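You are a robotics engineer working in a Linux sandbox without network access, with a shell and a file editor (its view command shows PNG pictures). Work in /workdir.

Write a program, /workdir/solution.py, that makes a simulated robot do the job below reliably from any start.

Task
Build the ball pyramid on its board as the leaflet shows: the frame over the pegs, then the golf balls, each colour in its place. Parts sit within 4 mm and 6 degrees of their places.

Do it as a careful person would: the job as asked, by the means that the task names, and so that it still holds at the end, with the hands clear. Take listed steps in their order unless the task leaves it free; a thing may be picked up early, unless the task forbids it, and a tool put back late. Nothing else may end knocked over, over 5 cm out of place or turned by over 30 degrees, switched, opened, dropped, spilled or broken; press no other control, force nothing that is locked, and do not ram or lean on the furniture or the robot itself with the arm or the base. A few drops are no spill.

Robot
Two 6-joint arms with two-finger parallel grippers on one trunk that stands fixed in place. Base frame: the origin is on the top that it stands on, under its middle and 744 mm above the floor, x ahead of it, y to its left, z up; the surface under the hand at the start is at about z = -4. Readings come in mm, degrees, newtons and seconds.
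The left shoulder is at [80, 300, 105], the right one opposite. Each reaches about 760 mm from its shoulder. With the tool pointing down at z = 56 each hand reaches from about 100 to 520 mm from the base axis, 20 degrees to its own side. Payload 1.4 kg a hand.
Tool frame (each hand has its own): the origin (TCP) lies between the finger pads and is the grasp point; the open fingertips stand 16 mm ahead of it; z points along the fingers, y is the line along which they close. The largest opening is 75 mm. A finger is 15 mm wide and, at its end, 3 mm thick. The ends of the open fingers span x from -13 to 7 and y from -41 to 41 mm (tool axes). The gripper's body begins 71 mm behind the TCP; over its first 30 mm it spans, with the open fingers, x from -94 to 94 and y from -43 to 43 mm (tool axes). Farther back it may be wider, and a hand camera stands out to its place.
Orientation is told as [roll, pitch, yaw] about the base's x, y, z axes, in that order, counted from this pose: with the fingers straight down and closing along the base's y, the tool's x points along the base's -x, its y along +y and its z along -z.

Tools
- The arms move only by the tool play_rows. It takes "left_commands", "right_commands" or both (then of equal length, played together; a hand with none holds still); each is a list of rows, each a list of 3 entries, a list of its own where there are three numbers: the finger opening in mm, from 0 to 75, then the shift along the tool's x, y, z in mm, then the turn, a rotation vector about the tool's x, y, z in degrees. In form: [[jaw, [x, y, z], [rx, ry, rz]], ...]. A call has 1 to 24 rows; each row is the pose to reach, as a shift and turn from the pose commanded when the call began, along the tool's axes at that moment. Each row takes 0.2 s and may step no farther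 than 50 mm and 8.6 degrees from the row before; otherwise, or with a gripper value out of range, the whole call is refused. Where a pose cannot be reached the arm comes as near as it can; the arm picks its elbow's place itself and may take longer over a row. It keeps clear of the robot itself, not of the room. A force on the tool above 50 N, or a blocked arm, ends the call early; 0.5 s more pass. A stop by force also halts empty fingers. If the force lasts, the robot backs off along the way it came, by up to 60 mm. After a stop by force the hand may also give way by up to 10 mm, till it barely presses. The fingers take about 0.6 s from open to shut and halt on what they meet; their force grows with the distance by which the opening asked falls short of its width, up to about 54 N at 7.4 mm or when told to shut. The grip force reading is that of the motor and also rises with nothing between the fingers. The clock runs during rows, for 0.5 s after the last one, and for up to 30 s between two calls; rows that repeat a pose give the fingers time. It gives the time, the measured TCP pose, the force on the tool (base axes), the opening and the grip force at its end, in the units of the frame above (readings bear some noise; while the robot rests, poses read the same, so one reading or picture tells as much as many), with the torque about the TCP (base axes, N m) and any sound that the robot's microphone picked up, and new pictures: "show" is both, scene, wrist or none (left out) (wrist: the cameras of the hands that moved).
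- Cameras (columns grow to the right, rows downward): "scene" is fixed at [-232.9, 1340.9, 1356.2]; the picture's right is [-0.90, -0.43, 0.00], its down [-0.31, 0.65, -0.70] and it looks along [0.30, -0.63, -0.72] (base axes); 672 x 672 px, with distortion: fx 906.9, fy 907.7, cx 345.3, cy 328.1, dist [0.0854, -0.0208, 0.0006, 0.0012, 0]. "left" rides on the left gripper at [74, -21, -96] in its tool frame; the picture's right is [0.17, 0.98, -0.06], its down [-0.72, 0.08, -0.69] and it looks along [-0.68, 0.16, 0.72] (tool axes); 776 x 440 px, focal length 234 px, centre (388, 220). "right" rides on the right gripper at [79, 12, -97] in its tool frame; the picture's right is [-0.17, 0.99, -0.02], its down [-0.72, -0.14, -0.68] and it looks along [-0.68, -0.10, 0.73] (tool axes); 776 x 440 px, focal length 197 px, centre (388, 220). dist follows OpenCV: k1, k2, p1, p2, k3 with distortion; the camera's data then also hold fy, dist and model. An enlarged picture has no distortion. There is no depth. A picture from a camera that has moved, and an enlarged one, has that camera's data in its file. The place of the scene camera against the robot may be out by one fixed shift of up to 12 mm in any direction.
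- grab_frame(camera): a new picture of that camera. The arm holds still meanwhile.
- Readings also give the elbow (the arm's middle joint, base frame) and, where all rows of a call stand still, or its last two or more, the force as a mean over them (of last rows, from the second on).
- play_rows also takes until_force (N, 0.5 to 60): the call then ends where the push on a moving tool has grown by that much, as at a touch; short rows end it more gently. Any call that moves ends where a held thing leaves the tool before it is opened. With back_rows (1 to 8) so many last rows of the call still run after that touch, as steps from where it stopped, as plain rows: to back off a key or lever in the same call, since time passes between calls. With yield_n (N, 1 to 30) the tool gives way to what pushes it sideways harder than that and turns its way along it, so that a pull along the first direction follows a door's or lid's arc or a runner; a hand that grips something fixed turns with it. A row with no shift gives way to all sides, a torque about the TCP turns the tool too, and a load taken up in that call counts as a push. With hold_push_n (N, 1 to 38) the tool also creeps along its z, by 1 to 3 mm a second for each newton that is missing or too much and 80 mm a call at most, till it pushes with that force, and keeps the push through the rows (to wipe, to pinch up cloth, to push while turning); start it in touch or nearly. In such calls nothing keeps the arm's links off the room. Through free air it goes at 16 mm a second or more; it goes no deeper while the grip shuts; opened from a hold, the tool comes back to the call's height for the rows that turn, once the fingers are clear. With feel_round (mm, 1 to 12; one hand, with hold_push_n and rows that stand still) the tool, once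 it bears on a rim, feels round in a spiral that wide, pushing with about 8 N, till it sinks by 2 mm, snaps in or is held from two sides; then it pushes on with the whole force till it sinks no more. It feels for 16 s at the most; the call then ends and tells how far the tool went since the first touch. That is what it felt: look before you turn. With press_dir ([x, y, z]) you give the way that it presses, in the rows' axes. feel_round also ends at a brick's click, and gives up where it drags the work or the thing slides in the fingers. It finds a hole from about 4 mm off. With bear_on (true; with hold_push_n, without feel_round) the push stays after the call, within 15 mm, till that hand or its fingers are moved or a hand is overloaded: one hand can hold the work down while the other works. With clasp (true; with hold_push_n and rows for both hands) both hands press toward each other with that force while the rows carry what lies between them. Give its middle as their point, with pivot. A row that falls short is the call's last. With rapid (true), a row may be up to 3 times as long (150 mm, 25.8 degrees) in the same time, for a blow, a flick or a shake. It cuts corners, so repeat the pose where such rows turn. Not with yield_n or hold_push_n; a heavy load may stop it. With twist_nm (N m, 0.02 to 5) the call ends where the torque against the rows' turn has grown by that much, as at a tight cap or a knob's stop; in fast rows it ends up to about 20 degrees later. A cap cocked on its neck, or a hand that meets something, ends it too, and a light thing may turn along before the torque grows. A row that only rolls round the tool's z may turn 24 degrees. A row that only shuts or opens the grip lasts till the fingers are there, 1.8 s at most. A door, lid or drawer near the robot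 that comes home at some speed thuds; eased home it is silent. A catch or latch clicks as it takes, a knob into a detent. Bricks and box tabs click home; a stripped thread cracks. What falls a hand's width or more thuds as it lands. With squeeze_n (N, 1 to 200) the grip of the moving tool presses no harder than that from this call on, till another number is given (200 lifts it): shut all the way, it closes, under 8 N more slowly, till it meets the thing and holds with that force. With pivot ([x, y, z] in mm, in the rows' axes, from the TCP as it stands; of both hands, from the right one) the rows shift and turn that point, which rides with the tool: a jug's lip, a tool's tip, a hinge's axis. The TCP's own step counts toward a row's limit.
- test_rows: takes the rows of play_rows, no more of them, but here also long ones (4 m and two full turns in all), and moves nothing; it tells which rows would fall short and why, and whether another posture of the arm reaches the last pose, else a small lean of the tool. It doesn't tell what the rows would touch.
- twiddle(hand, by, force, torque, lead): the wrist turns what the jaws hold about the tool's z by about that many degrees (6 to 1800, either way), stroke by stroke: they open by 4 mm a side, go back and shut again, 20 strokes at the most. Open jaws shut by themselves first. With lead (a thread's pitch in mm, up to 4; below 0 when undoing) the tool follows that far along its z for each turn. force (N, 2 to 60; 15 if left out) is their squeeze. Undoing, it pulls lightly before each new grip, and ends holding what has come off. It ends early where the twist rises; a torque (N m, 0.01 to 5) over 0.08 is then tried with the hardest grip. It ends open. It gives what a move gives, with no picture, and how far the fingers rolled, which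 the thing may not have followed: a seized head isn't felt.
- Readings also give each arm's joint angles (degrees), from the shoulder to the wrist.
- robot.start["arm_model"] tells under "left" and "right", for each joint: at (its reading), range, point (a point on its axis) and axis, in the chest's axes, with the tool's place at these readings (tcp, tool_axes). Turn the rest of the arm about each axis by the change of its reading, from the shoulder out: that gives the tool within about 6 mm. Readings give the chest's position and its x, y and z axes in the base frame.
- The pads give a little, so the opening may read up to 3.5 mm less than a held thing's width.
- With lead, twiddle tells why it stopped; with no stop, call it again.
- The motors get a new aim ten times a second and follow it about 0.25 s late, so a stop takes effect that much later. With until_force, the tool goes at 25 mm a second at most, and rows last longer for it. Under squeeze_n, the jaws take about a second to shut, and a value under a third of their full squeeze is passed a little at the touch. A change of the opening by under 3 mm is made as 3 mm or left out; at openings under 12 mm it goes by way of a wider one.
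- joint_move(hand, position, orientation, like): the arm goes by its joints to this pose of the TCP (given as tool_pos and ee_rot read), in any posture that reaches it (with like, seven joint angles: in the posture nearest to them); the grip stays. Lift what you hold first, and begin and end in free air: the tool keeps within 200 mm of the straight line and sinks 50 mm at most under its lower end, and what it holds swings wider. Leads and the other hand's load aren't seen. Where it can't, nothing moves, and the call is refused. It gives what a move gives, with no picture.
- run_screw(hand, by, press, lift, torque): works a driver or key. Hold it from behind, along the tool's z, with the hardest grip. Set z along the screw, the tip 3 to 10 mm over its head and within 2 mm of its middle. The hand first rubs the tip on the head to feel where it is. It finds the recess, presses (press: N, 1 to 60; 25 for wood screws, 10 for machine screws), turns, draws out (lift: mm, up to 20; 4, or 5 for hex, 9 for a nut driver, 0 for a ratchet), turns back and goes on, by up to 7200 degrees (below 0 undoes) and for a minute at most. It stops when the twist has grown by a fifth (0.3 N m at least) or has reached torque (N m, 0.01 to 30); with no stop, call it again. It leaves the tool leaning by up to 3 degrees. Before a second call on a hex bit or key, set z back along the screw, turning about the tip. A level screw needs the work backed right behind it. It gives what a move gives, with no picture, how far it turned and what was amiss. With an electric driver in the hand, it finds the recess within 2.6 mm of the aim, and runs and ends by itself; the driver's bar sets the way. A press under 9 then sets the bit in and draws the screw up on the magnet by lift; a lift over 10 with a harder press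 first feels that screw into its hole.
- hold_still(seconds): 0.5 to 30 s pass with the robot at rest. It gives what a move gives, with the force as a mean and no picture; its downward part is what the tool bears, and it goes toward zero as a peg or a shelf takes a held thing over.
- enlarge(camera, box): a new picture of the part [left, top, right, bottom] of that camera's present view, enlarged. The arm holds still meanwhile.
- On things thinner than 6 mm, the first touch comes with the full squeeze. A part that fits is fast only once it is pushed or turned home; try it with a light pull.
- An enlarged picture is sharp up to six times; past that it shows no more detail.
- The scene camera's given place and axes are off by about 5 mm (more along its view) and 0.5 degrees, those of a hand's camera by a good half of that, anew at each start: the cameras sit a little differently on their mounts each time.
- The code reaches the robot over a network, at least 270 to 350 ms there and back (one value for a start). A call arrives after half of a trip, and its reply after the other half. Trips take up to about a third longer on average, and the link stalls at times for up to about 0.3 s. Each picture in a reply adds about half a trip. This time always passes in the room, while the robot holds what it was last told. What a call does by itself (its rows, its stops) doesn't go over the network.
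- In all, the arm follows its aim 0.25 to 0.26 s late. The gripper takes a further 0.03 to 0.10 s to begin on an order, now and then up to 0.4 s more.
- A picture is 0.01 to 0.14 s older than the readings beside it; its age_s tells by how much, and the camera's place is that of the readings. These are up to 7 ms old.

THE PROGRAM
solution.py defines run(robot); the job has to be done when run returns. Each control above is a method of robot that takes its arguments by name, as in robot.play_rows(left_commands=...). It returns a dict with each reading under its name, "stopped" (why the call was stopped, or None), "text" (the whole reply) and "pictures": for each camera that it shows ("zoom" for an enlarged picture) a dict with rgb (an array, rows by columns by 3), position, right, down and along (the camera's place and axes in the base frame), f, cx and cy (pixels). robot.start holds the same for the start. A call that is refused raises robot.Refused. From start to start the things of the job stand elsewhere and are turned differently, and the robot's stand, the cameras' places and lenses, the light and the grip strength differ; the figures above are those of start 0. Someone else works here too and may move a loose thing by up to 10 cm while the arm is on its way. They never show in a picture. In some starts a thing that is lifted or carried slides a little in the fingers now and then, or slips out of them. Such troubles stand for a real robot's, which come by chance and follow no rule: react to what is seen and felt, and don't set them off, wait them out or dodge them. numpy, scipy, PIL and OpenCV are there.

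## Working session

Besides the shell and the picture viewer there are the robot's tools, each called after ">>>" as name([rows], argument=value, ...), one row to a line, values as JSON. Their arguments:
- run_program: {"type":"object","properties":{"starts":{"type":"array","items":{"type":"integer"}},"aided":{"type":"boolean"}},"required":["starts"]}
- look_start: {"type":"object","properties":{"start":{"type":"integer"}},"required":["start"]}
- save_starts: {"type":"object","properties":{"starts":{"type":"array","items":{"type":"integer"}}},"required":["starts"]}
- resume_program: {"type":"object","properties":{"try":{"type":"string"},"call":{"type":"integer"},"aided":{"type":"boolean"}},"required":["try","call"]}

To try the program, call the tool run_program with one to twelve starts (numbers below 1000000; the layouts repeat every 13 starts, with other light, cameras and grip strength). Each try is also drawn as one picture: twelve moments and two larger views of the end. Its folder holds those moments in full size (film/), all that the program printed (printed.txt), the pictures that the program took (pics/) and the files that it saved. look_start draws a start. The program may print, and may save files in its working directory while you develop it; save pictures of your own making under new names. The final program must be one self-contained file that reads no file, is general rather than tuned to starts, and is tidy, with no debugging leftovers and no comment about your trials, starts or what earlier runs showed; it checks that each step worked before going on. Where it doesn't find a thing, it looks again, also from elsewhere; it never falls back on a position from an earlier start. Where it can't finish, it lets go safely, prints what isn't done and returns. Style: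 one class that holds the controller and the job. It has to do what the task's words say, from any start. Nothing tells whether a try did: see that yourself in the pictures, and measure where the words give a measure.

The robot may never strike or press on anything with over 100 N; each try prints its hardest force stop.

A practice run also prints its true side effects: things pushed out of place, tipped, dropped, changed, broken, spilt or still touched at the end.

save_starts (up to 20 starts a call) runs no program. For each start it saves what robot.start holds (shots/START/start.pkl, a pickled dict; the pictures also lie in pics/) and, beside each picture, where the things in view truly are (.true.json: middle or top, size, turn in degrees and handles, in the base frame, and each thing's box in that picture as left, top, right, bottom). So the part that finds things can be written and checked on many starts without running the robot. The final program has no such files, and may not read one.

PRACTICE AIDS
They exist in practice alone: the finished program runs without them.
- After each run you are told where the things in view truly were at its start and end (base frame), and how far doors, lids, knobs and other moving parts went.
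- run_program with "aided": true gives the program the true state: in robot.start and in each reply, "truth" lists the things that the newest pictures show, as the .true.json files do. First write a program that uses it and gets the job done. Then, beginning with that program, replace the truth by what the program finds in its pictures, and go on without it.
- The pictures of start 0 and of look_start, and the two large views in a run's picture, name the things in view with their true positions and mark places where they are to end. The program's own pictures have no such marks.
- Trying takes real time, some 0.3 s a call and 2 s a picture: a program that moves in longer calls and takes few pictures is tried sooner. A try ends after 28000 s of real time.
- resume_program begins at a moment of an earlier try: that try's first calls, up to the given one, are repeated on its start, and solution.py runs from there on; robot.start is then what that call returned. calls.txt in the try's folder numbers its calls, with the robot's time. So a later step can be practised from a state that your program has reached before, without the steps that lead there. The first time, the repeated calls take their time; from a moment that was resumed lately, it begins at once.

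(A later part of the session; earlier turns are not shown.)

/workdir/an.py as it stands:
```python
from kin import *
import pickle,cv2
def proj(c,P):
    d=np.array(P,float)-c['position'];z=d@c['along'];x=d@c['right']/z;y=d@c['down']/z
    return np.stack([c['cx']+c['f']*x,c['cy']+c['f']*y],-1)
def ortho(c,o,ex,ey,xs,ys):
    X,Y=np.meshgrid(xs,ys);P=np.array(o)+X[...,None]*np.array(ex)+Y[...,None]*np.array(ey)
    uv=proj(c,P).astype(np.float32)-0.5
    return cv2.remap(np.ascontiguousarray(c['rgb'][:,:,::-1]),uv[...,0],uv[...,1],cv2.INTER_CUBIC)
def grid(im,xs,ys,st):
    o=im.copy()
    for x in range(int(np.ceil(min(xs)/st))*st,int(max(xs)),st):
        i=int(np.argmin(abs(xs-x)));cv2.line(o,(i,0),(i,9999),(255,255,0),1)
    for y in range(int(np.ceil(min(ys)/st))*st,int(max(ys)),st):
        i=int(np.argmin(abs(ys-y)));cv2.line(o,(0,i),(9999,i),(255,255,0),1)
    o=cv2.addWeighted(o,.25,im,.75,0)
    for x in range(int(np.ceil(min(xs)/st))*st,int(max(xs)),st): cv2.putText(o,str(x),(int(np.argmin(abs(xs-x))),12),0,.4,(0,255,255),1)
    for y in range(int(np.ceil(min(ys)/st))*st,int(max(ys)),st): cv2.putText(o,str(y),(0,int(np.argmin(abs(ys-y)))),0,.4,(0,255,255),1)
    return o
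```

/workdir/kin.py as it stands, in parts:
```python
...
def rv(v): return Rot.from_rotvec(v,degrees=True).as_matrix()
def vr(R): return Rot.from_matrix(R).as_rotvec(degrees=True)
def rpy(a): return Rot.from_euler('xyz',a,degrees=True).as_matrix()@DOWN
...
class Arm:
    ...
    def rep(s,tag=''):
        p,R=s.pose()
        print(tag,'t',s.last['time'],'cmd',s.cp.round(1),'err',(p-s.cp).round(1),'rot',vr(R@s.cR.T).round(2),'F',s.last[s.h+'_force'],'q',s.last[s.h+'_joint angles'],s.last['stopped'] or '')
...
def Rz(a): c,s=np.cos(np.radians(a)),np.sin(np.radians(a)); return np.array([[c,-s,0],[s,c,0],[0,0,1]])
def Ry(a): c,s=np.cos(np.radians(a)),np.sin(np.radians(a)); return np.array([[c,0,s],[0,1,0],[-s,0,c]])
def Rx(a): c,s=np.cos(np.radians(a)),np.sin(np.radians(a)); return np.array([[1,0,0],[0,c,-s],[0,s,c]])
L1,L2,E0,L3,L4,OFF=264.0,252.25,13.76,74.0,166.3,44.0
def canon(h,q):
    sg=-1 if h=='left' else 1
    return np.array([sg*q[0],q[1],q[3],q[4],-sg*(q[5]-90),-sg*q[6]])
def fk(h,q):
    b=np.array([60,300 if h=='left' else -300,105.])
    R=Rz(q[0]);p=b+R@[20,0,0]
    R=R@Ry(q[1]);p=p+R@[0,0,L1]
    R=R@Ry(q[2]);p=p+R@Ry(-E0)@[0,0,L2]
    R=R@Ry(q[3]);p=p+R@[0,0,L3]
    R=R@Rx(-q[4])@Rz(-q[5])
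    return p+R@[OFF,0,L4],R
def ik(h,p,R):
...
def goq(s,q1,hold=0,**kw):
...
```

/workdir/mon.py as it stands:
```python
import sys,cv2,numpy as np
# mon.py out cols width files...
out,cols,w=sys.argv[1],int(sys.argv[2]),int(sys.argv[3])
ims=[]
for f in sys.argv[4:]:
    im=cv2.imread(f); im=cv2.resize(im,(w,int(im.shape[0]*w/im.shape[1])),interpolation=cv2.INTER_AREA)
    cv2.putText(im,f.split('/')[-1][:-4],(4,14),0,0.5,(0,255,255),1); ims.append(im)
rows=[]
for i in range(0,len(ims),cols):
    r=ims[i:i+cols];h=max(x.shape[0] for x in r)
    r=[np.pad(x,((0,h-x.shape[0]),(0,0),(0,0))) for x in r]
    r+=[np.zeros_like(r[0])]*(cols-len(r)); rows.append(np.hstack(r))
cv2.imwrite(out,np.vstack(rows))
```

View /workdir/v/a.png

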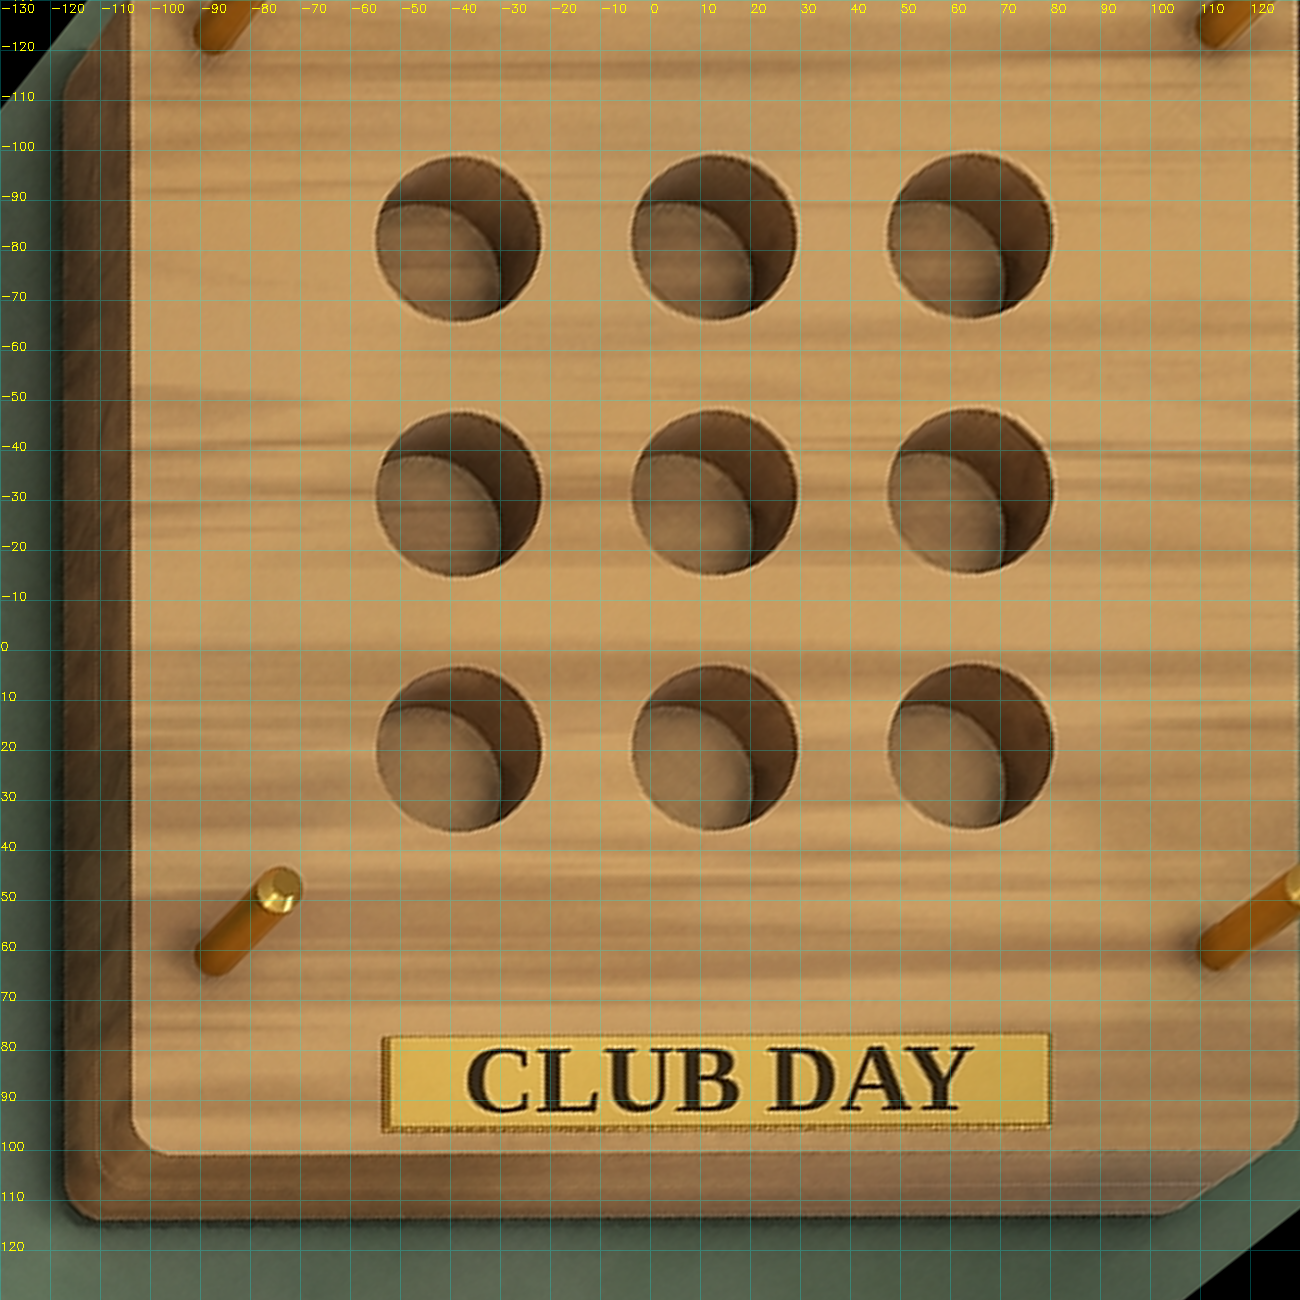

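```bash
cd /workdir
cat > fit0.py <<'E'
from an import *
from scipy.ndimage import map_coordinates
def circle(c,r,n):
    a=np.arange(n)*2*np.pi/n;u=np.c_[np.cos(a),np.sin(a),0*a]
    return np.array(c)+r*u,u
def line(a,b,out,n):
    return np.linspace(a,b,n),np.tile(out,(n,1))
def board_model():
    P=[circle([46*i,46*j,0],15,24) for i in(-1,0,1) for j in(-1,0,1)]
    k=[0]*(24*9)
    P+=[line([-95,97,0],[95,97,0],[0,1,0],30),line([-95,-119,0],[95,-119,0],[0,-1,0],30),line([105,-109,0],[105,87,0],[1,0,0],30),line([-105,-109,0],[-105,87,0],[-1,0,0],30)]
    k+=[1]*30+[2]*30+[3]*30+[4]*30
    return np.vstack([p[0] for p in P]),np.vstack([p[1] for p in P]).astype(float),np.array(k)
def camR(c):
    u,_,v=np.linalg.svd(np.c_[c['right'],c['down'],c['along']]);return u@v
def pj(c,X): return np.c_[c['cx']+c['f']*X[:,0]/X[:,2],c['cy']+c['f']*X[:,1]/X[:,2]]-0.5
def fit(c,Rw,tw,s,draw=None):
    X,O,K=board_model();X=X*s;T=np.cross([0,0,1],O)
    Rc=camR(c);R=Rc.T@Rw;t=Rc.T@(tw-c['position'])
    I=np.log(cv2.GaussianBlur(c['rgb'].astype(np.float32),(0,0),.7)+10)
    def prof(R,t,rad):
        Y=X@R.T+t;uv=pj(c,Y);d=pj(c,Y+T@R.T*.1)-uv;d/=np.linalg.norm(d,axis=1)[:,None]
        n=np.c_[-d[:,1],d[:,0]];n*=np.sign(((pj(c,Y+O@R.T*.1)-uv)*n).sum(1))[:,None]
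        return Y,uv,n
    g=cv2.GaussianBlur(I[...,0],(0,0),1.5);gx=cv2.Sobel(g,cv2.CV_32F,1,0)/8;gy=cv2.Sobel(g,cv2.CV_32F,0,1)/8
    best=None;H,W=g.shape
    for rz in range(-6,7,2):
      for rx in np.arange(-7,7,.5):
        for ry in np.arange(-7,7,.5):
            Q=Rx(rx)@Ry(ry)@Rz(rz);Y,uv,n=prof(Q@R,Q@t,0);u=uv.round().astype(int);m=(u[:,0]>=0)&(u[:,0]<W)&(u[:,1]>=0)&(u[:,1]<H)&(K==0)
            sc=np.clip(gx[u[m,1],u[m,0]]*n[m,0]+gy[u[m,1],u[m,0]]*n[m,1],-.05,.05).sum()
            if best is None or sc>best[0]: best=(sc,Q)
    R=best[1]@R;t=best[1]@t
    for rad in(8,8,6,4,3,2,2,2):
        Y,uv,n=prof(R,t,rad);k=np.arange(-rad-1,rad+1.01,.25)
        S=uv[:,None]+n[:,None]*k[None,:,None]
        p=map_coordinates(np.exp(I[...,0]),[S[...,1],S[...,0]],order=1,cval=np.nan)
        e=(p[:,6:]-p[:,:-6])*np.where(K==0,1,-1)[:,None];kk=k[3:-3]
        m=np.isfinite(e).all(1)&(Y[:,2]>20);e=np.nan_to_num(e);j=e.argmax(1);m&=(e.max(1)>6)&(j>0)&(j<len(kk)-1)
        r=kk[j]
        du=c['f']/Y[:,2:]*np.c_[n,-(n*Y[:,:2]).sum(1)/Y[:,2]]
        J=np.c_[np.cross(Y-t,du),du];x=np.zeros(6)
        for it in range(6):
            w=m/(1+((r-J@x)/(rad/6))**2);x=np.linalg.solve(J.T@(J*w[:,None]),J.T@(r*w))
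        R=rv(np.degrees(x[:3]))@R;t=t+x[3:]
    res=r-J@x;mm=res/((du*(O@R.T)).sum(1))
    if draw is not None:
        im=c['rgb'][:,:,::-1].copy()
        for p,a in zip(uv,m):
            if abs(p).max()<2000: cv2.circle(im,tuple(p.round().astype(int)),1,(0,255,0) if a else (0,0,255),-1)
        draw.append(im)
    return R,t,m.sum(),np.median(abs(res[m])),[np.median(mm[m&(K==i)]) if (m&(K==i)).sum()>8 else np.nan for i in range(5)]
if __name__=='__main__':
    L=pickle.load(open('runs/006_start4/log.pkl','rb'))
    s=1.077;Rw=Rz(-90);tw=np.array([294,-269,-4+20*s])+Rw@[0,11*s,0]
    D=[];out=[]
    for _,r,c in [l for l in L if l[0]=='view']:
        R,t,n,e,b=fit(c,Rw,tw,s,D)
        Rc=Rw@R.T;pc=tw-Rc@t
        dR=Rc@camR(c).T;p=np.array(r['right_tool_pos']);pt=pc+dR@(p-c['position'])
        q=canon('right',r['right_joint angles'])
        print(q.round(0),n,e.round(2),'dp',(pt-p).round(1),'dR',vr(dR).round(1),np.round(b,1))
        out.append((q,p,rpy(r['right_ee_rot']),c['position'],camR(c),pc,Rc,n,e))
    pickle.dump(out,open('v/cal.pkl','wb'))
    cv2.imwrite('v/a.png',np.vstack([np.hstack(D[i:i+2]) for i in(0,2,4)]))
E
python3 fit0.py
```

```text
[ 11.   2. 115.  64.   0.  60.] 294 0.25 dp [ 1.4 -3.2  0. ] dR [-1.8 -1.8  1.2] [-0.2  0.  -0.  -0.   0. ]
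[ -8. -24. 124.  71.  15. -30.] 314 0.25 dp [-5.3 -2.5 -5. ] dR [-2.2 -1.1  1.4] [-0.3  0.   0.   0.  -0. ]
[ 16.  -6. 114.  71.   0. -81.] 299 0.25 dp [-2.9  0.8 -2.9] dR [-1.5 -1.7  1.3] [-0.3  0.  -0.   0.6  0. ]
[ 16. -14. 120.  73.  11.  86.] 294 0.24 dp [ 3.  -2.1 -1.3] dR [-1.8 -2.3  1.5] [-0.2  0.   0.   nan -0. ]
[ 14.  -6. 108.  78.   0.   7.] 322 0.25 dp [-1.2 -2.4 -2.3] dR [-1.7 -1.8  1.6] [-0.3  0.   0.  -0.  -0. ]
[ 22.   6. 111.  69.  -2.  65.] 275 0.25 dp [ 3.3 -1.6 -0.3] dR [-1.4 -2.2  1.4] [-0.2  0.  -0.   nan  0. ]
[  4.  -1. 112.  70.  -0.  68.] 303 0.25 dp [ 1.8 -2.5 -0.1] dR [-2.  -1.6  1.6] [-0.3  0.  -0.  -0.   0.2]
[ 18.  11. 110.  81. -15.  52.] 274 0.25 dp [ 3.8 -1.6 -1. ] dR [-1.1 -2.1  2. ] [-0.2  0.   0.   0.   0. ]
[ 10.  -8. 124.  64.  -0.  33.] 291 0.24 dp [ 0.1 -3.3 -1.4] dR [-1.9 -1.7  1.6] [-0.3  0.  -0.   0.  -0. ]
[  2. -10. 107.  77.   7. -89.] 315 0.24 dp [-3.5  0.8 -2.9] dR [-1.8 -1.3  1.1] [-0.3  0.   0.   0.5 -0. ]
[  3.  -7. 113.  74.   0.  78.] 303 0.24 dp [ 2.  -3.   0.2] dR [-1.9 -1.5  1.4] [-0.3 -0.  -0.   0.   0. ]
[ 34. -14. 132.  59. -17.  76.] 307 0.25 dp [ 3.2 -0.3  2.6] dR [-1.1 -2.3  1.2] [-0.2 -0.  -0.  -0.  -0. ]
[  7.  -4. 108.  75.  -0.  37.] 313 0.23 dp [-0.1 -3.8 -0.8] dR [-1.9 -1.6  1.5] [-0.3  0.  -0.   0.   0.3]
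[ -6.   3. 106.  83.  15.  27.] 303 0.25 dp [-1.3 -4.7 -5. ] dR [-2.2 -1.7  2.2] [-0.3 -0.   0.   0.  -0. ]
[  7. -12. 118.  73.   0. -93.] 300 0.25 dp [-3.   0.8 -3.1] dR [-1.5 -1.5  1.3] [-0.3 -0.  -0.   0.5  0. ]
[ -1. -34. 127.  65.   0.  42.] 318 0.25 dp [-1.6 -4.1 -0.1] dR [-2.1 -1.4  0.7] [-0.3  0.   0.  -0.  -0. ]
[ 19.  -6. 114.  72.  -0.   9.] 310 0.24 dp [-0.4 -3.4 -2.1] dR [-1.7 -2.   1.2] [-0.3  0.   0.1 -0.   0. ]
[-11.  11. 104.  83.  21. -51.] 292 0.24 dp [-5.4  0.6 -5.6] dR [-1.9 -1.5  2.3] [-0.2  0.  -0.  -0.   0. ]
[  2.   3. 100.  78.   0. -28.] 309 0.24 dp [-3.8 -2.1 -2.5] dR [-1.7 -1.2  1.2] [-0.2  0.   0.  -0.  -0. ]
[  4. -31. 113.  83.  -4.  51.] 320 0.24 dp [-0.6 -4.   0.2] dR [-2.  -1.6  1. ] [-0.4 -0.  -0.   0.2 -0. ]
[  9.  -1. 100.  81.  -0. 100.] 315 0.24 dp [ 2.9 -1.8  0.9] dR [-1.7 -1.9  1.1] [-0.3  0.  -0.   0.   0.5]
[ -4. -32. 130.  59.  15. -29.] 317 0.25 dp [-4.4 -1.8 -4.5] dR [-2.1 -1.1  0.7] [-0.3  0.  -0.   0.  -0. ]
[  7.  -1. 107.  74.  -0. -89.] 304 0.25 dp [-3.3  1.7 -2.5] dR [-1.7 -1.4  1.4] [-0.3 -0.  -0.   0.6  0. ]
[ -3.   4. 104.  78.  12.  83.] 314 0.25 dp [ 2.5 -3.3 -1.7] dR [-2.1 -1.7  1.7] [-0.3  0.   0.   0.   0.3]
[ -0. -12. 107.  86.   0. -75.] 327 0.24 dp [-3.6 -0.1 -3. ] dR [-1.7 -1.2  1.3] [-0.3 -0.  -0.   0.4 -0. ]
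[ 10. -31. 124.  69. -10. -92.] 322 0.24 dp [-2.9  1.  -1.7] dR [-1.5 -1.4  0.7] [-0.3  0.  -0.   0.5 -0. ]
[ -3.  -6. 104.  82.  -0. -44.] 315 0.24 dp [-4.  -0.6 -3. ] dR [-2.  -1.2  1.6] [-0.3  0.  -0.  -0.   0. ]
[-15. -32. 128.  69.  13.  -3.] 327 0.25 dp [-5.  -4.  -4.2] dR [-2.4 -0.7  1. ] [-0.3 -0.  -0.   0.   0. ]
[  2.  -9. 122.  67.   0.  91.] 286 0.25 dp [ 2.3 -3.5  0.2] dR [-1.8 -1.7  1.2] [-0.3 -0.   0.  -0.   0.6]
[ 15. -22. 112.  67.   0.  15.] 288 0.25 dp [-1.7 -3.8 -1.1] dR [-1.8 -1.7  0.4] [-0.3 -0.   nan  0.2  0. ]
[ 24.  -9. 124.  65.  -0.  14.] 295 0.25 dp [ 0.2 -3.7 -2. ] dR [-1.5 -2.2  1.2] [-0.2  0.  -0.  -0.   0. ]
[  7.  -6. 110.  79.   3. -56.] 317 0.25 dp [-3.4 -0.4 -3.6] dR [-1.8 -1.6  1.7] [-0.3 -0.  -0.   0.4  0. ]
[ 15.  -9. 124.  66.  -0.  87.] 302 0.25 dp [ 3.  -1.2  0.1] dR [-1.6 -2.   1.5] [-0.2 -0.   0.   0.   0.4]
[ 11.  -4. 122.  73. -20. -41.] 234 0.25 dp [-0.9 -0.3 -2.4] dR [-1.3 -1.7  1.9] [-0.2  0.   0.2  0.   nan]
[ 14. -10. 118.  72.  -0. -64.] 295 0.24 dp [-3.4 -0.8 -3.6] dR [-1.6 -1.6  1.3] [-0.3 -0.   0.   0.5  0. ]
[ 17.  -6. 106.  83. -12. -84.] 325 0.25 dp [-1.9  1.3 -2.4] dR [-1.2 -1.7  1.3] [-0.3 -0.   0.   0.5 -0. ]
[ -3.  -8. 106.  82.  -0. -68.] 309 0.24 dp [-4.   0.5 -3.2] dR [-1.8 -1.1  1.5] [-0.2  0.   0.   0.   0. ]
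[ 15. -11. 108.  81.  -3. -89.] 322 0.25 dp [-3.   1.4 -2.7] dR [-1.4 -1.7  1.2] [-0.3 -0.  -0.   0.6 -0. ]
[ 19. -13. 116.  78.  -0. -85.] 298 0.25 dp [-2.8  0.5 -3.1] dR [-1.4 -1.8  1.2] [-0.3  0.1  0.   0.6  0. ]
[ 6. -9. 97. 83. 16. 35.] 303 0.24 dp [-1.1 -3.6 -2.7] dR [-2.2 -1.6  1.1] [-0.3  0.  -0.  -0.   0. ]
```

View /workdir/v/a.png

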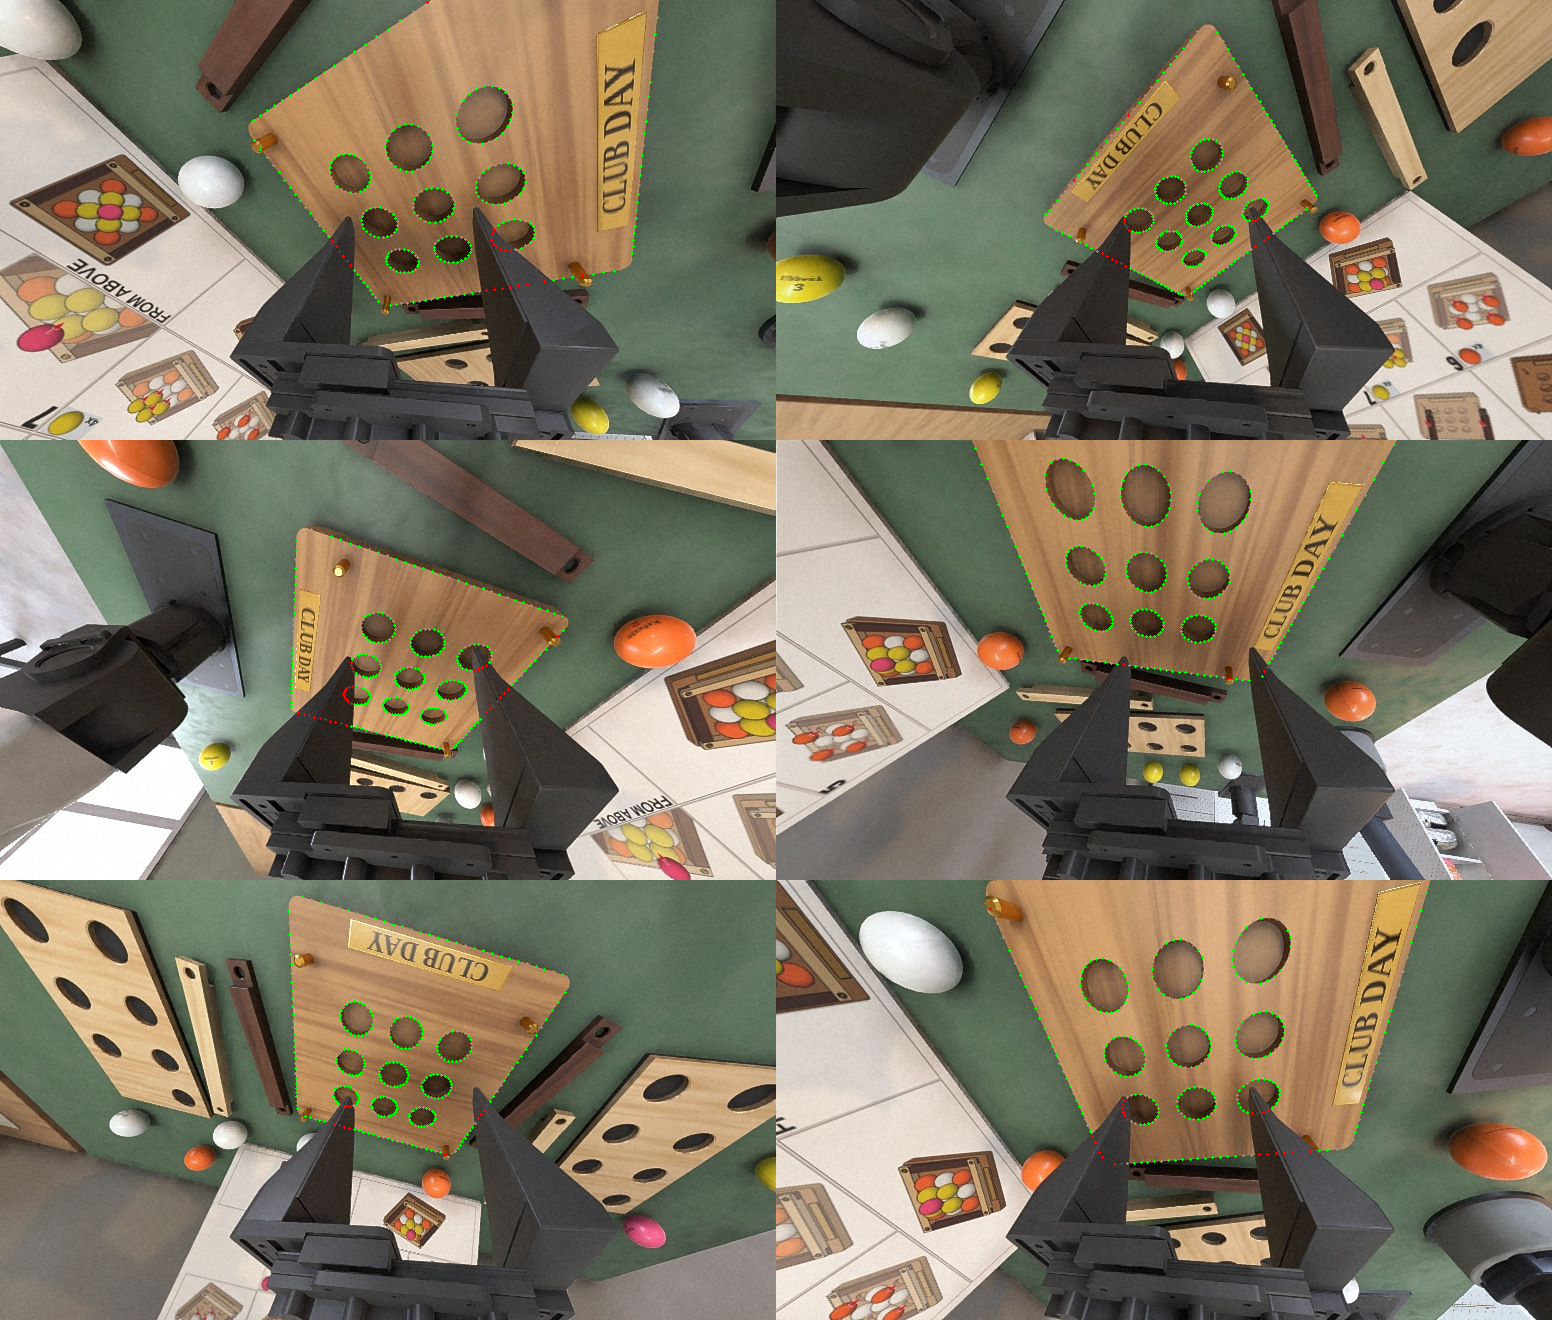

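```bash
cd /workdir && cat > cal0.py <<'E'
from an import *
from scipy.optimize import least_squares
D=pickle.load(open('v/cal.pkl','rb'))
h='right'
print('mount',[ (d[2].T@(d[3]-d[1])).round(2) for d in D[:4]])
def tau(q):
    a1=np.radians(q[1]);a2=np.radians(q[1]+q[2]-E0);a3=np.radians(q[1]+q[2]+q[3])
    t3=0.9*(0.11*np.sin(a3)-0.015*np.cos(a3));t2=t3+1.6*.252*np.sin(a2);t1=t2+2.8*.264*np.sin(a1)
    return np.array([0,t1,t2,t3,0.05*np.sin(np.radians(q[4])),0])
def fk2(q,l):
    b=np.array([60,-300,105.])
    R=Rz(q[0]);p=b+R@[20+l[0],l[1],0]
    R=R@Ry(q[1]);p=p+R@[0,0,L1+l[2]]
    R=R@Ry(q[2]);p=p+R@Ry(-E0)@[0,0,L2+l[3]]
    R=R@Ry(q[3]);p=p+R@[l[5],0,L3+l[4]]
    R=R@Rx(-q[4])@Rz(-q[5])
    return p+R@[OFF,0,L4],R
names=dict(dq=range(0,6),ct=range(6,9),cr=range(9,12),w=range(12,16),s=[16],sag=range(18,22),l=range(23,29),bl=range(29,35))
def res(x):
    o=[];pq=None
    for q,p,R,pc,Rc,pt,Rt,n,e in D:
        q=ik(h,p,R);sg=np.zeros(6) if pq is None else np.sign(q-pq);pq=q
        P,Q=fk2(q+x[:6]+x[17:23]*tau(q)+x[29:35]*sg,x[23:29])
        c=P+Q@(R.T@(pc-p)+x[6:9]);C=Q@rv(x[9:12])@R.T@Rc
        B=np.array([305,-269,17.5]);W=Rz(x[15])
        ct=B+x[12:15]+W@(pt-B)*(1+x[16]/100);Ct=W@Rt
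        k=Rc.T@(p-pc)
        o.append(np.r_[c+C@k-ct-Ct@k,vr(C@Ct.T)*3])
    return np.array(o)
for use in(['dq','ct','cr'],['dq','ct','cr','w'],['dq','ct','cr','w','s'],['dq','ct','cr','w','sag'],['dq','ct','cr','w','sag','l'],['dq','ct','cr','w','sag','bl'],['dq','ct','cr','w','sag','l','bl']):
    ix=sum([list(names[u]) for u in use],[])
    def f(y):
        x=np.zeros(35);x[ix]=y;return np.r_[res(x).ravel(),y*.05,x[12:16]*.5,x[9:12]]
    r=least_squares(f,np.zeros(len(ix)));x=np.zeros(35);x[ix]=r.x
    print(res(x).std(0).round(2),{u:x[list(names[u])].round(2).tolist() for u in use})
E
python3 cal0.py
```

```text
mount [array([ 79.64,  14.05, -97.49]), array([ 79.81,  14.43, -97.27]), array([ 79.5 ,  14.1 , -97.81]), array([ 79.51,  14.1 , -97.44])]
[0.91 0.57 0.78 0.4  0.42 0.48] {'dq': [1.24, -1.3, 2.05, -2.17, -1.92, 0.19], 'ct': [1.95, -1.43, -2.99], 'cr': [0.16, 0.14, -0.01]}
[0.42 0.49 0.33 0.37 0.4  0.48] {'dq': [1.18, -0.74, 0.53, -1.24, -1.93, 0.58], 'ct': [1.95, -1.22, -2.19], 'cr': [0.15, 0.16, -0.01], 'w': [2.85, 0.28, 3.89, 0.33]}
[0.42 0.49 0.33 0.37 0.4  0.48] {'dq': [1.18, -0.75, 0.55, -1.25, -1.93, 0.58], 'ct': [1.91, -1.22, -2.17], 'cr': [0.15, 0.16, -0.01], 'w': [2.8, 0.27, 3.92, 0.33], 's': [-0.04]}
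[0.3  0.44 0.19 0.33 0.23 0.48] {'dq': [1.19, -1.23, 1.23, -1.75, -1.92, 0.62], 'ct': [1.9, -1.28, -0.45], 'cr': [0.15, 0.15, -0.0], 'w': [1.95, 0.15, 0.53, 0.38], 'sag': [0.85, -0.39, 12.13, -6.88]}
[0.29 0.44 0.17 0.32 0.22 0.48] {'dq': [1.23, -1.13, 0.0, -1.61, -1.92, 0.6], 'ct': [1.89, -1.24, -1.45], 'cr': [0.14, 0.15, -0.01], 'w': [1.32, 0.07, 0.42, 0.41], 'sag': [0.71, 2.18, 9.72, -5.36], 'l': [-2.41, -0.21, -0.13, 0.22, 1.56, -1.21]}
[0.3  0.36 0.18 0.33 0.22 0.3 ] {'dq': [1.21, -1.07, 0.99, -1.74, -1.92, 0.61], 'ct': [1.94, -1.33, -0.94], 'cr': [0.14, 0.15, 0.0], 'w': [2.46, 0.22, 1.01, 0.38], 'sag': [0.75, -0.03, 10.19, -5.46], 'bl': [-0.11, -0.01, -0.0, -0.02, -0.04, -0.0]}
[0.28 0.37 0.17 0.32 0.2  0.3 ] {'dq': [1.24, -1.14, -0.06, -1.52, -1.92, 0.6], 'ct': [1.94, -1.29, -2.19], 'cr': [0.15, 0.16, -0.0], 'w': [1.91, 0.15, 0.42, 0.4], 'sag': [0.8, 2.12, 9.35, -2.74], 'l': [-1.66, -0.19, -0.43, 0.14, 2.32, -1.04], 'bl': [-0.11, -0.01, 0.01, -0.03, -0.04, -0.0]}
```

```bash
cd /workdir
python3 - <<'E'
from an import *
import json
M=[]
for i in range(20):
    s=pickle.load(open(f'shots/{i}/start.pkl','rb'))
    print(''.join(t['name'][0] for t in json.load(open(f'shots/{i}/pics/000_scene.true.json'))['things']),end=' ')
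    for h in('left','right'):
        c=s['pictures'][h];R=rpy(s[h+'_ee_rot']);a=R.T@c['along'];p=R.T@(c['position']-s[h+'_tool_pos'])
        pit=np.degrees(np.arctan2(-a[0],a[2]));half=np.degrees(np.arctan(220/c['f']))
        M.append(np.r_[p,a,pit,half,p[0]+(-p[2]+3)*np.tan(np.radians(half-pit)),'dist' in c])
M=np.array(M);np.set_printoptions(suppress=True,linewidth=150,precision=2);print();print(M[::2].min(0),M[::2].max(0),M[1::2].min(0),M[1::2].max(0),sep='\n')
for q in ([0,-15,75,85,35,90],[0,-15,75,85,-35,90],[0,-20,85,86,-25,90],[0,-20,85,86,-25,115],[0,-15,80,86,-25,115],[0,-5,75,86,-25,115],[0,-15,80,86,25,-115],[0,-15,80,86,25,115]):
    p,R=fk('left',q);print(q,p-[60,300,0],p+R@[76,0,-96]-[60,300,0],R@[-.68,0,.73],R[:,1])
E
```

```text
pdldlowowwwowoyy pdldlowowwwowoyy pdldlowowwwowoyy pdldlowowwwowoyy pdldlowowwwowoyy pdldlowowwwowoyy pdldlowowwwowoyy pdldlowowwwowoyy pdldlowowwwowoyy pdldlowowwwowoyy pdldlowowwwowoyy pdldlowowwowoyyy pdldlowowwwowoyy pdldlowowwwowoyy pdldlowowwwowoyy pdldlowowwwowoyy pdldlowowwwowoyy pdldlowowwwowoyy pdldlowowwwowoyy pdldlowowwwowoyy 
[ 74.11 -20.05 -99.92  -0.71   0.05   0.7   35.29  43.27  74.67   0.  ]
[ 87.11  -9.26 -94.69  -0.57   0.19   0.8   45.26  49.89 101.1    0.  ]
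[ 77.25  11.67 -98.92  -0.71  -0.19   0.69  35.49  43.94  82.39   0.  ]
[ 89.96  21.64 -94.87  -0.57  -0.07   0.8   45.46  49.47 111.92   0.  ]
[0, -15, 75, 85, 35, 90] [268.91  59.34 341.59] [248.81 -57.98 370.3 ] [ 0.12  0.98 -0.17] [-0.82  0.   -0.57]
[0, -15, 75, 85, -35, 90] [ 239.96 -131.43  382.94] [ 169.85 -138.62  483.06] [ 0.57  0.14 -0.81] [-0.82  0.   -0.57]
[0, -20, 85, 86, -25, 90] [ 226.34 -110.16  330.72] [ 168.58 -138.47  434.91] [ 0.46  0.31 -0.83] [-0.87  0.   -0.48]
[0, -20, 85, 86, -25, 115] [ 243.44 -106.42  338.21] [ 215.24 -128.28  455.34] [ 0.2   0.25 -0.95] [-0.88 -0.38 -0.28]
[0, -15, 80, 86, -25, 115] [ 265.41 -106.42  345.14] [ 237.21 -128.28  462.27] [ 0.2   0.25 -0.95] [-0.88 -0.38 -0.28]
[0, -5, 75, 86, -25, 115] [ 308.24 -106.42  325.84] [ 290.35 -128.28  444.98] [ 0.11  0.25 -0.96] [-0.9  -0.38 -0.21]
[0, -15, 80, 86, 25, -115] [265.41 106.42 345.14] [237.21 128.28 462.27] [ 0.2  -0.25 -0.95] [ 0.88 -0.38  0.28]
[0, -15, 80, 86, 25, 115] [281.75  34.14 315.66] [281.77 -68.86 381.87] [-0.06  0.87 -0.49] [-0.71 -0.38 -0.6 ]
```

```bash
cd /workdir && cat > e3.py <<'E'
import pickle
def run(robot):
    log=[]
    A=[Arm(robot,'left'),Arm(robot,'right')]
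    for a,sg in zip(A,(1,-1)):
        a.jaw=12
        for az in (-35,-80,10,55):
            r=a.goq([sg*az,-12,90,85,sg*25,-sg*112],hold=1,show='wrist');a.rep()
            if 'short' in r['text']: print(r['text'])
            log.append((a.h,{k:v for k,v in r.items() if k!='pictures'},r['pictures'][a.h]))
    r=robot.enlarge(camera='scene',box=[0,0,672,672]);log.append(('scene',None,r['pictures']['zoom']))
    pickle.dump(log,open('log.pkl','wb'))
E
sed -i 's/;a.rep()//' e3.py; cat kin.py e3.py > solution.py
```

```text
(no output)
```

>>> run_program(starts=[0], aided=true)

```text
start 0: the program ran to its end; ended at 28 s after 9 calls; force stops 0; side effects: none; picture: runs/007_start0/film.png
truly, at the start (base frame, mm): pyramid board middle [297.0, 189.0, 16.0], turned 169.0 degrees; dark rail middle [469.0, 142.0, 4.0], turned -84.0 degrees; light rail middle [345.0, 0.0, 4.0], turned 1.0 degrees; dark rail middle [311.0, -52.0, 4.0], turned 170.0 degrees; light rail middle [292.0, 371.0, 4.0], turned 160.0 degrees; orange golf ball middle [566.0, 547.0, 17.0], turned -34.0 degrees; white golf ball middle [179.0, -296.0, 17.0], turned -164.0 degrees; orange golf ball middle [494.0, 323.0, 17.0], turned 51.0 degrees; white golf ball middle [250.0, -288.0, 17.0], turned -90.0 degrees; white golf ball middle [368.0, 518.0, 22.0], turned 167.0 degrees; white golf ball middle [260.0, -199.0, 22.0], turned -177.0 degrees; orange golf ball middle [227.0, 660.0, 17.0], turned 69.0 degrees; white golf ball middle [268.0, -125.0, 22.0], turned -33.0 degrees; orange golf ball middle [520.0, -112.0, 17.0], turned 112.0 degrees; yellow golf ball middle [500.0, 639.0, 17.0], turned -20.0 degrees; yellow golf ball middle [133.0, -62.0, 17.0], turned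 30.0 degrees
truly, at the end (base frame, mm): pyramid board middle [297.0, 189.0, 16.0], turned 169.0 degrees; dark rail middle [469.0, 142.0, 4.0], turned -84.0 degrees; light rail middle [345.0, 0.0, 4.0], turned 1.0 degrees; dark rail middle [311.0, -52.0, 4.0], turned 170.0 degrees; light rail middle [292.0, 371.0, 4.0], turned 160.0 degrees; orange golf ball middle [566.0, 547.0, 17.0], turned -34.0 degrees; white golf ball middle [179.0, -296.0, 17.0], turned -164.0 degrees; orange golf ball middle [494.0, 323.0, 17.0], turned 51.0 degrees; white golf ball middle [250.0, -288.0, 17.0], turned -90.0 degrees; white golf ball middle [368.0, 518.0, 22.0], turned 167.0 degrees; white golf ball middle [260.0, -199.0, 22.0], turned -177.0 degrees; orange golf ball middle [227.0, 660.0, 17.0], turned 69.0 degrees; orange golf ball middle [520.0, -112.0, 17.0], turned 112.0 degrees; yellow golf ball middle [500.0, 639.0, 17.0], turned -20.0 degrees; yellow golf ball middle [133.0, -62.0, 17.0], turned 30.0 degrees; yellow golf ball middle [318.0, 662.0, 17.0], turned 162.0 degrees
```

```bash
cd /workdir && d=$(ls -d runs/* | tail -1); python3 mon.py v/a.png 2 700 $(ls $d/pics/*.png | grep -v 000_ | grep -v zoom)
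```

```text
(no output)
```

View /workdir/v/a.png

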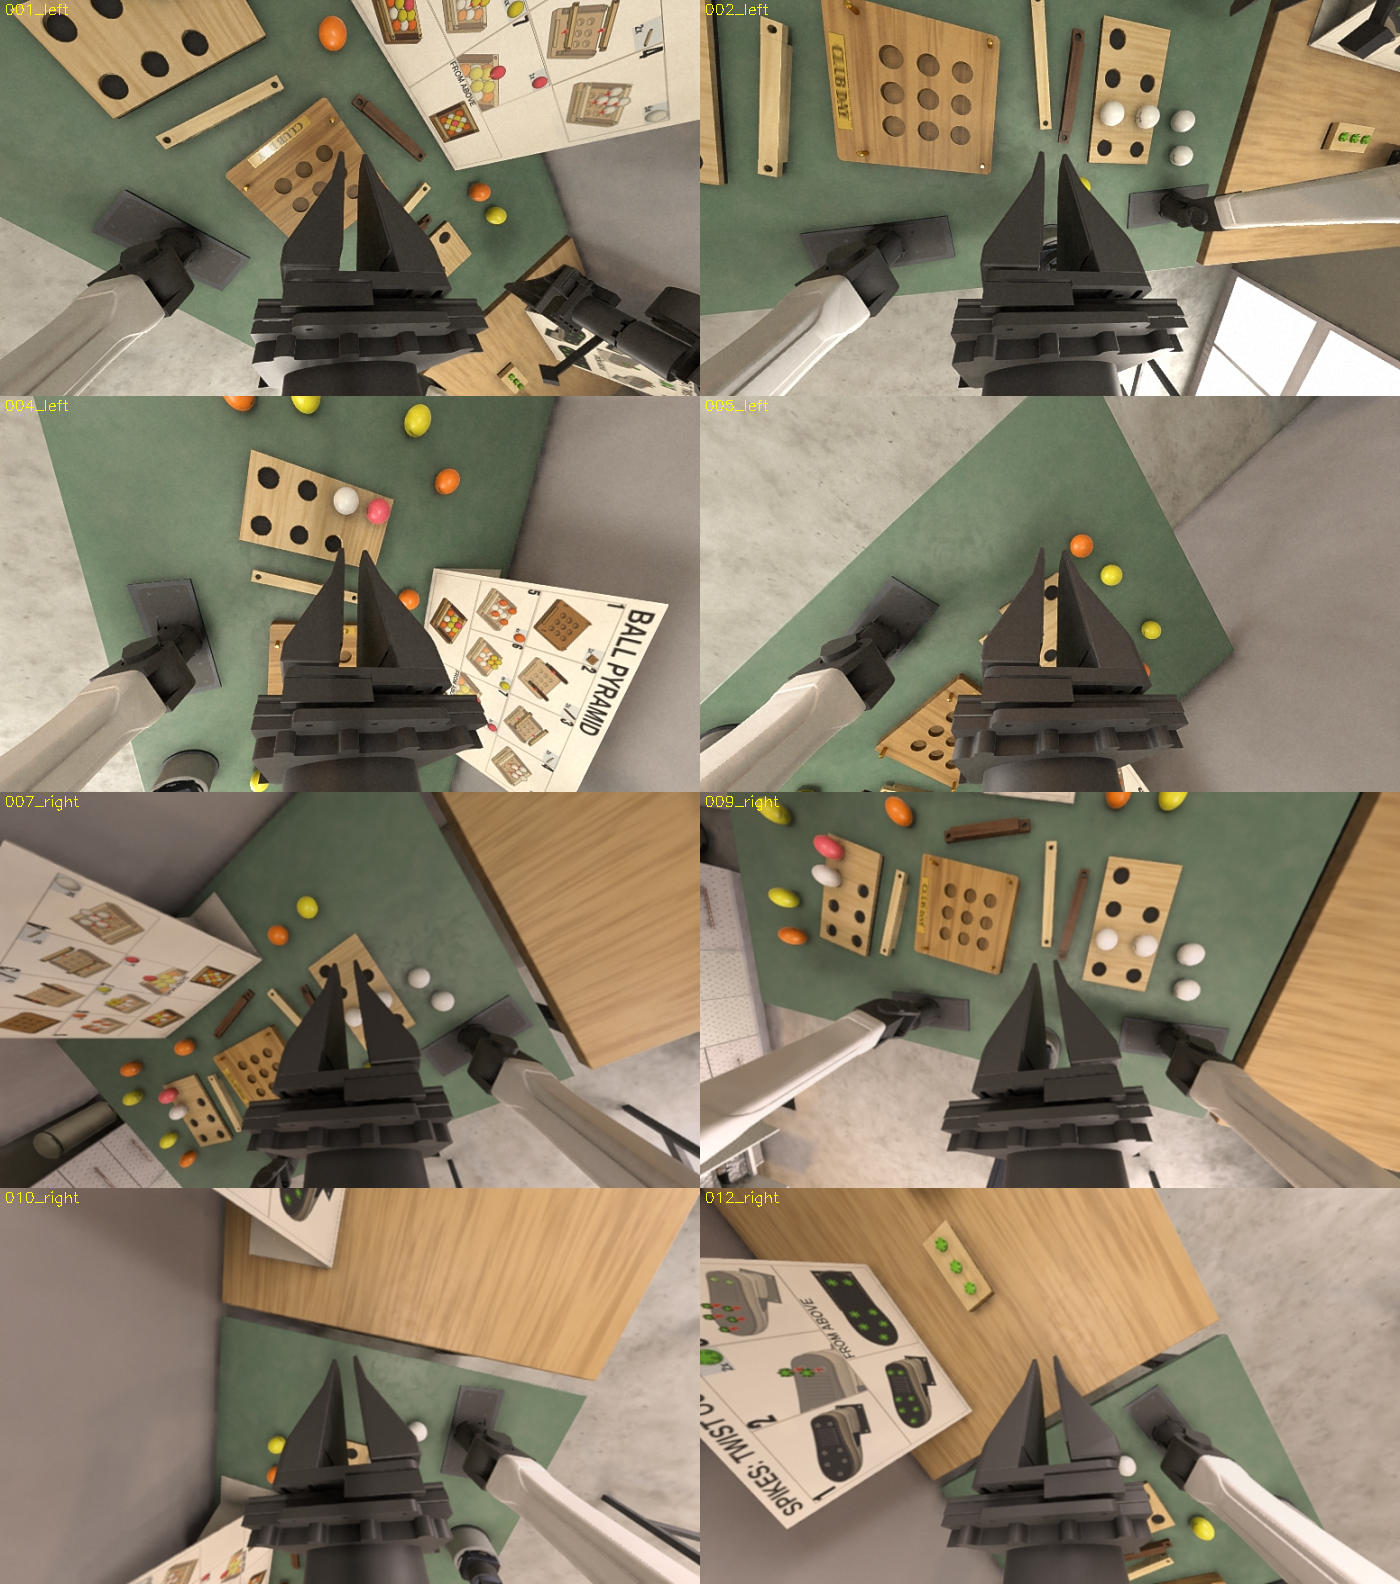

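```bash
cd /workdir && sed -i 's/for az in (-35,-80,10,55)/for az in (-50,-88,-12,26)/; s/a.jaw=12/a.jaw=4/' e3.py; cat kin.py e3.py > solution.py
```

```text
(no output)
```

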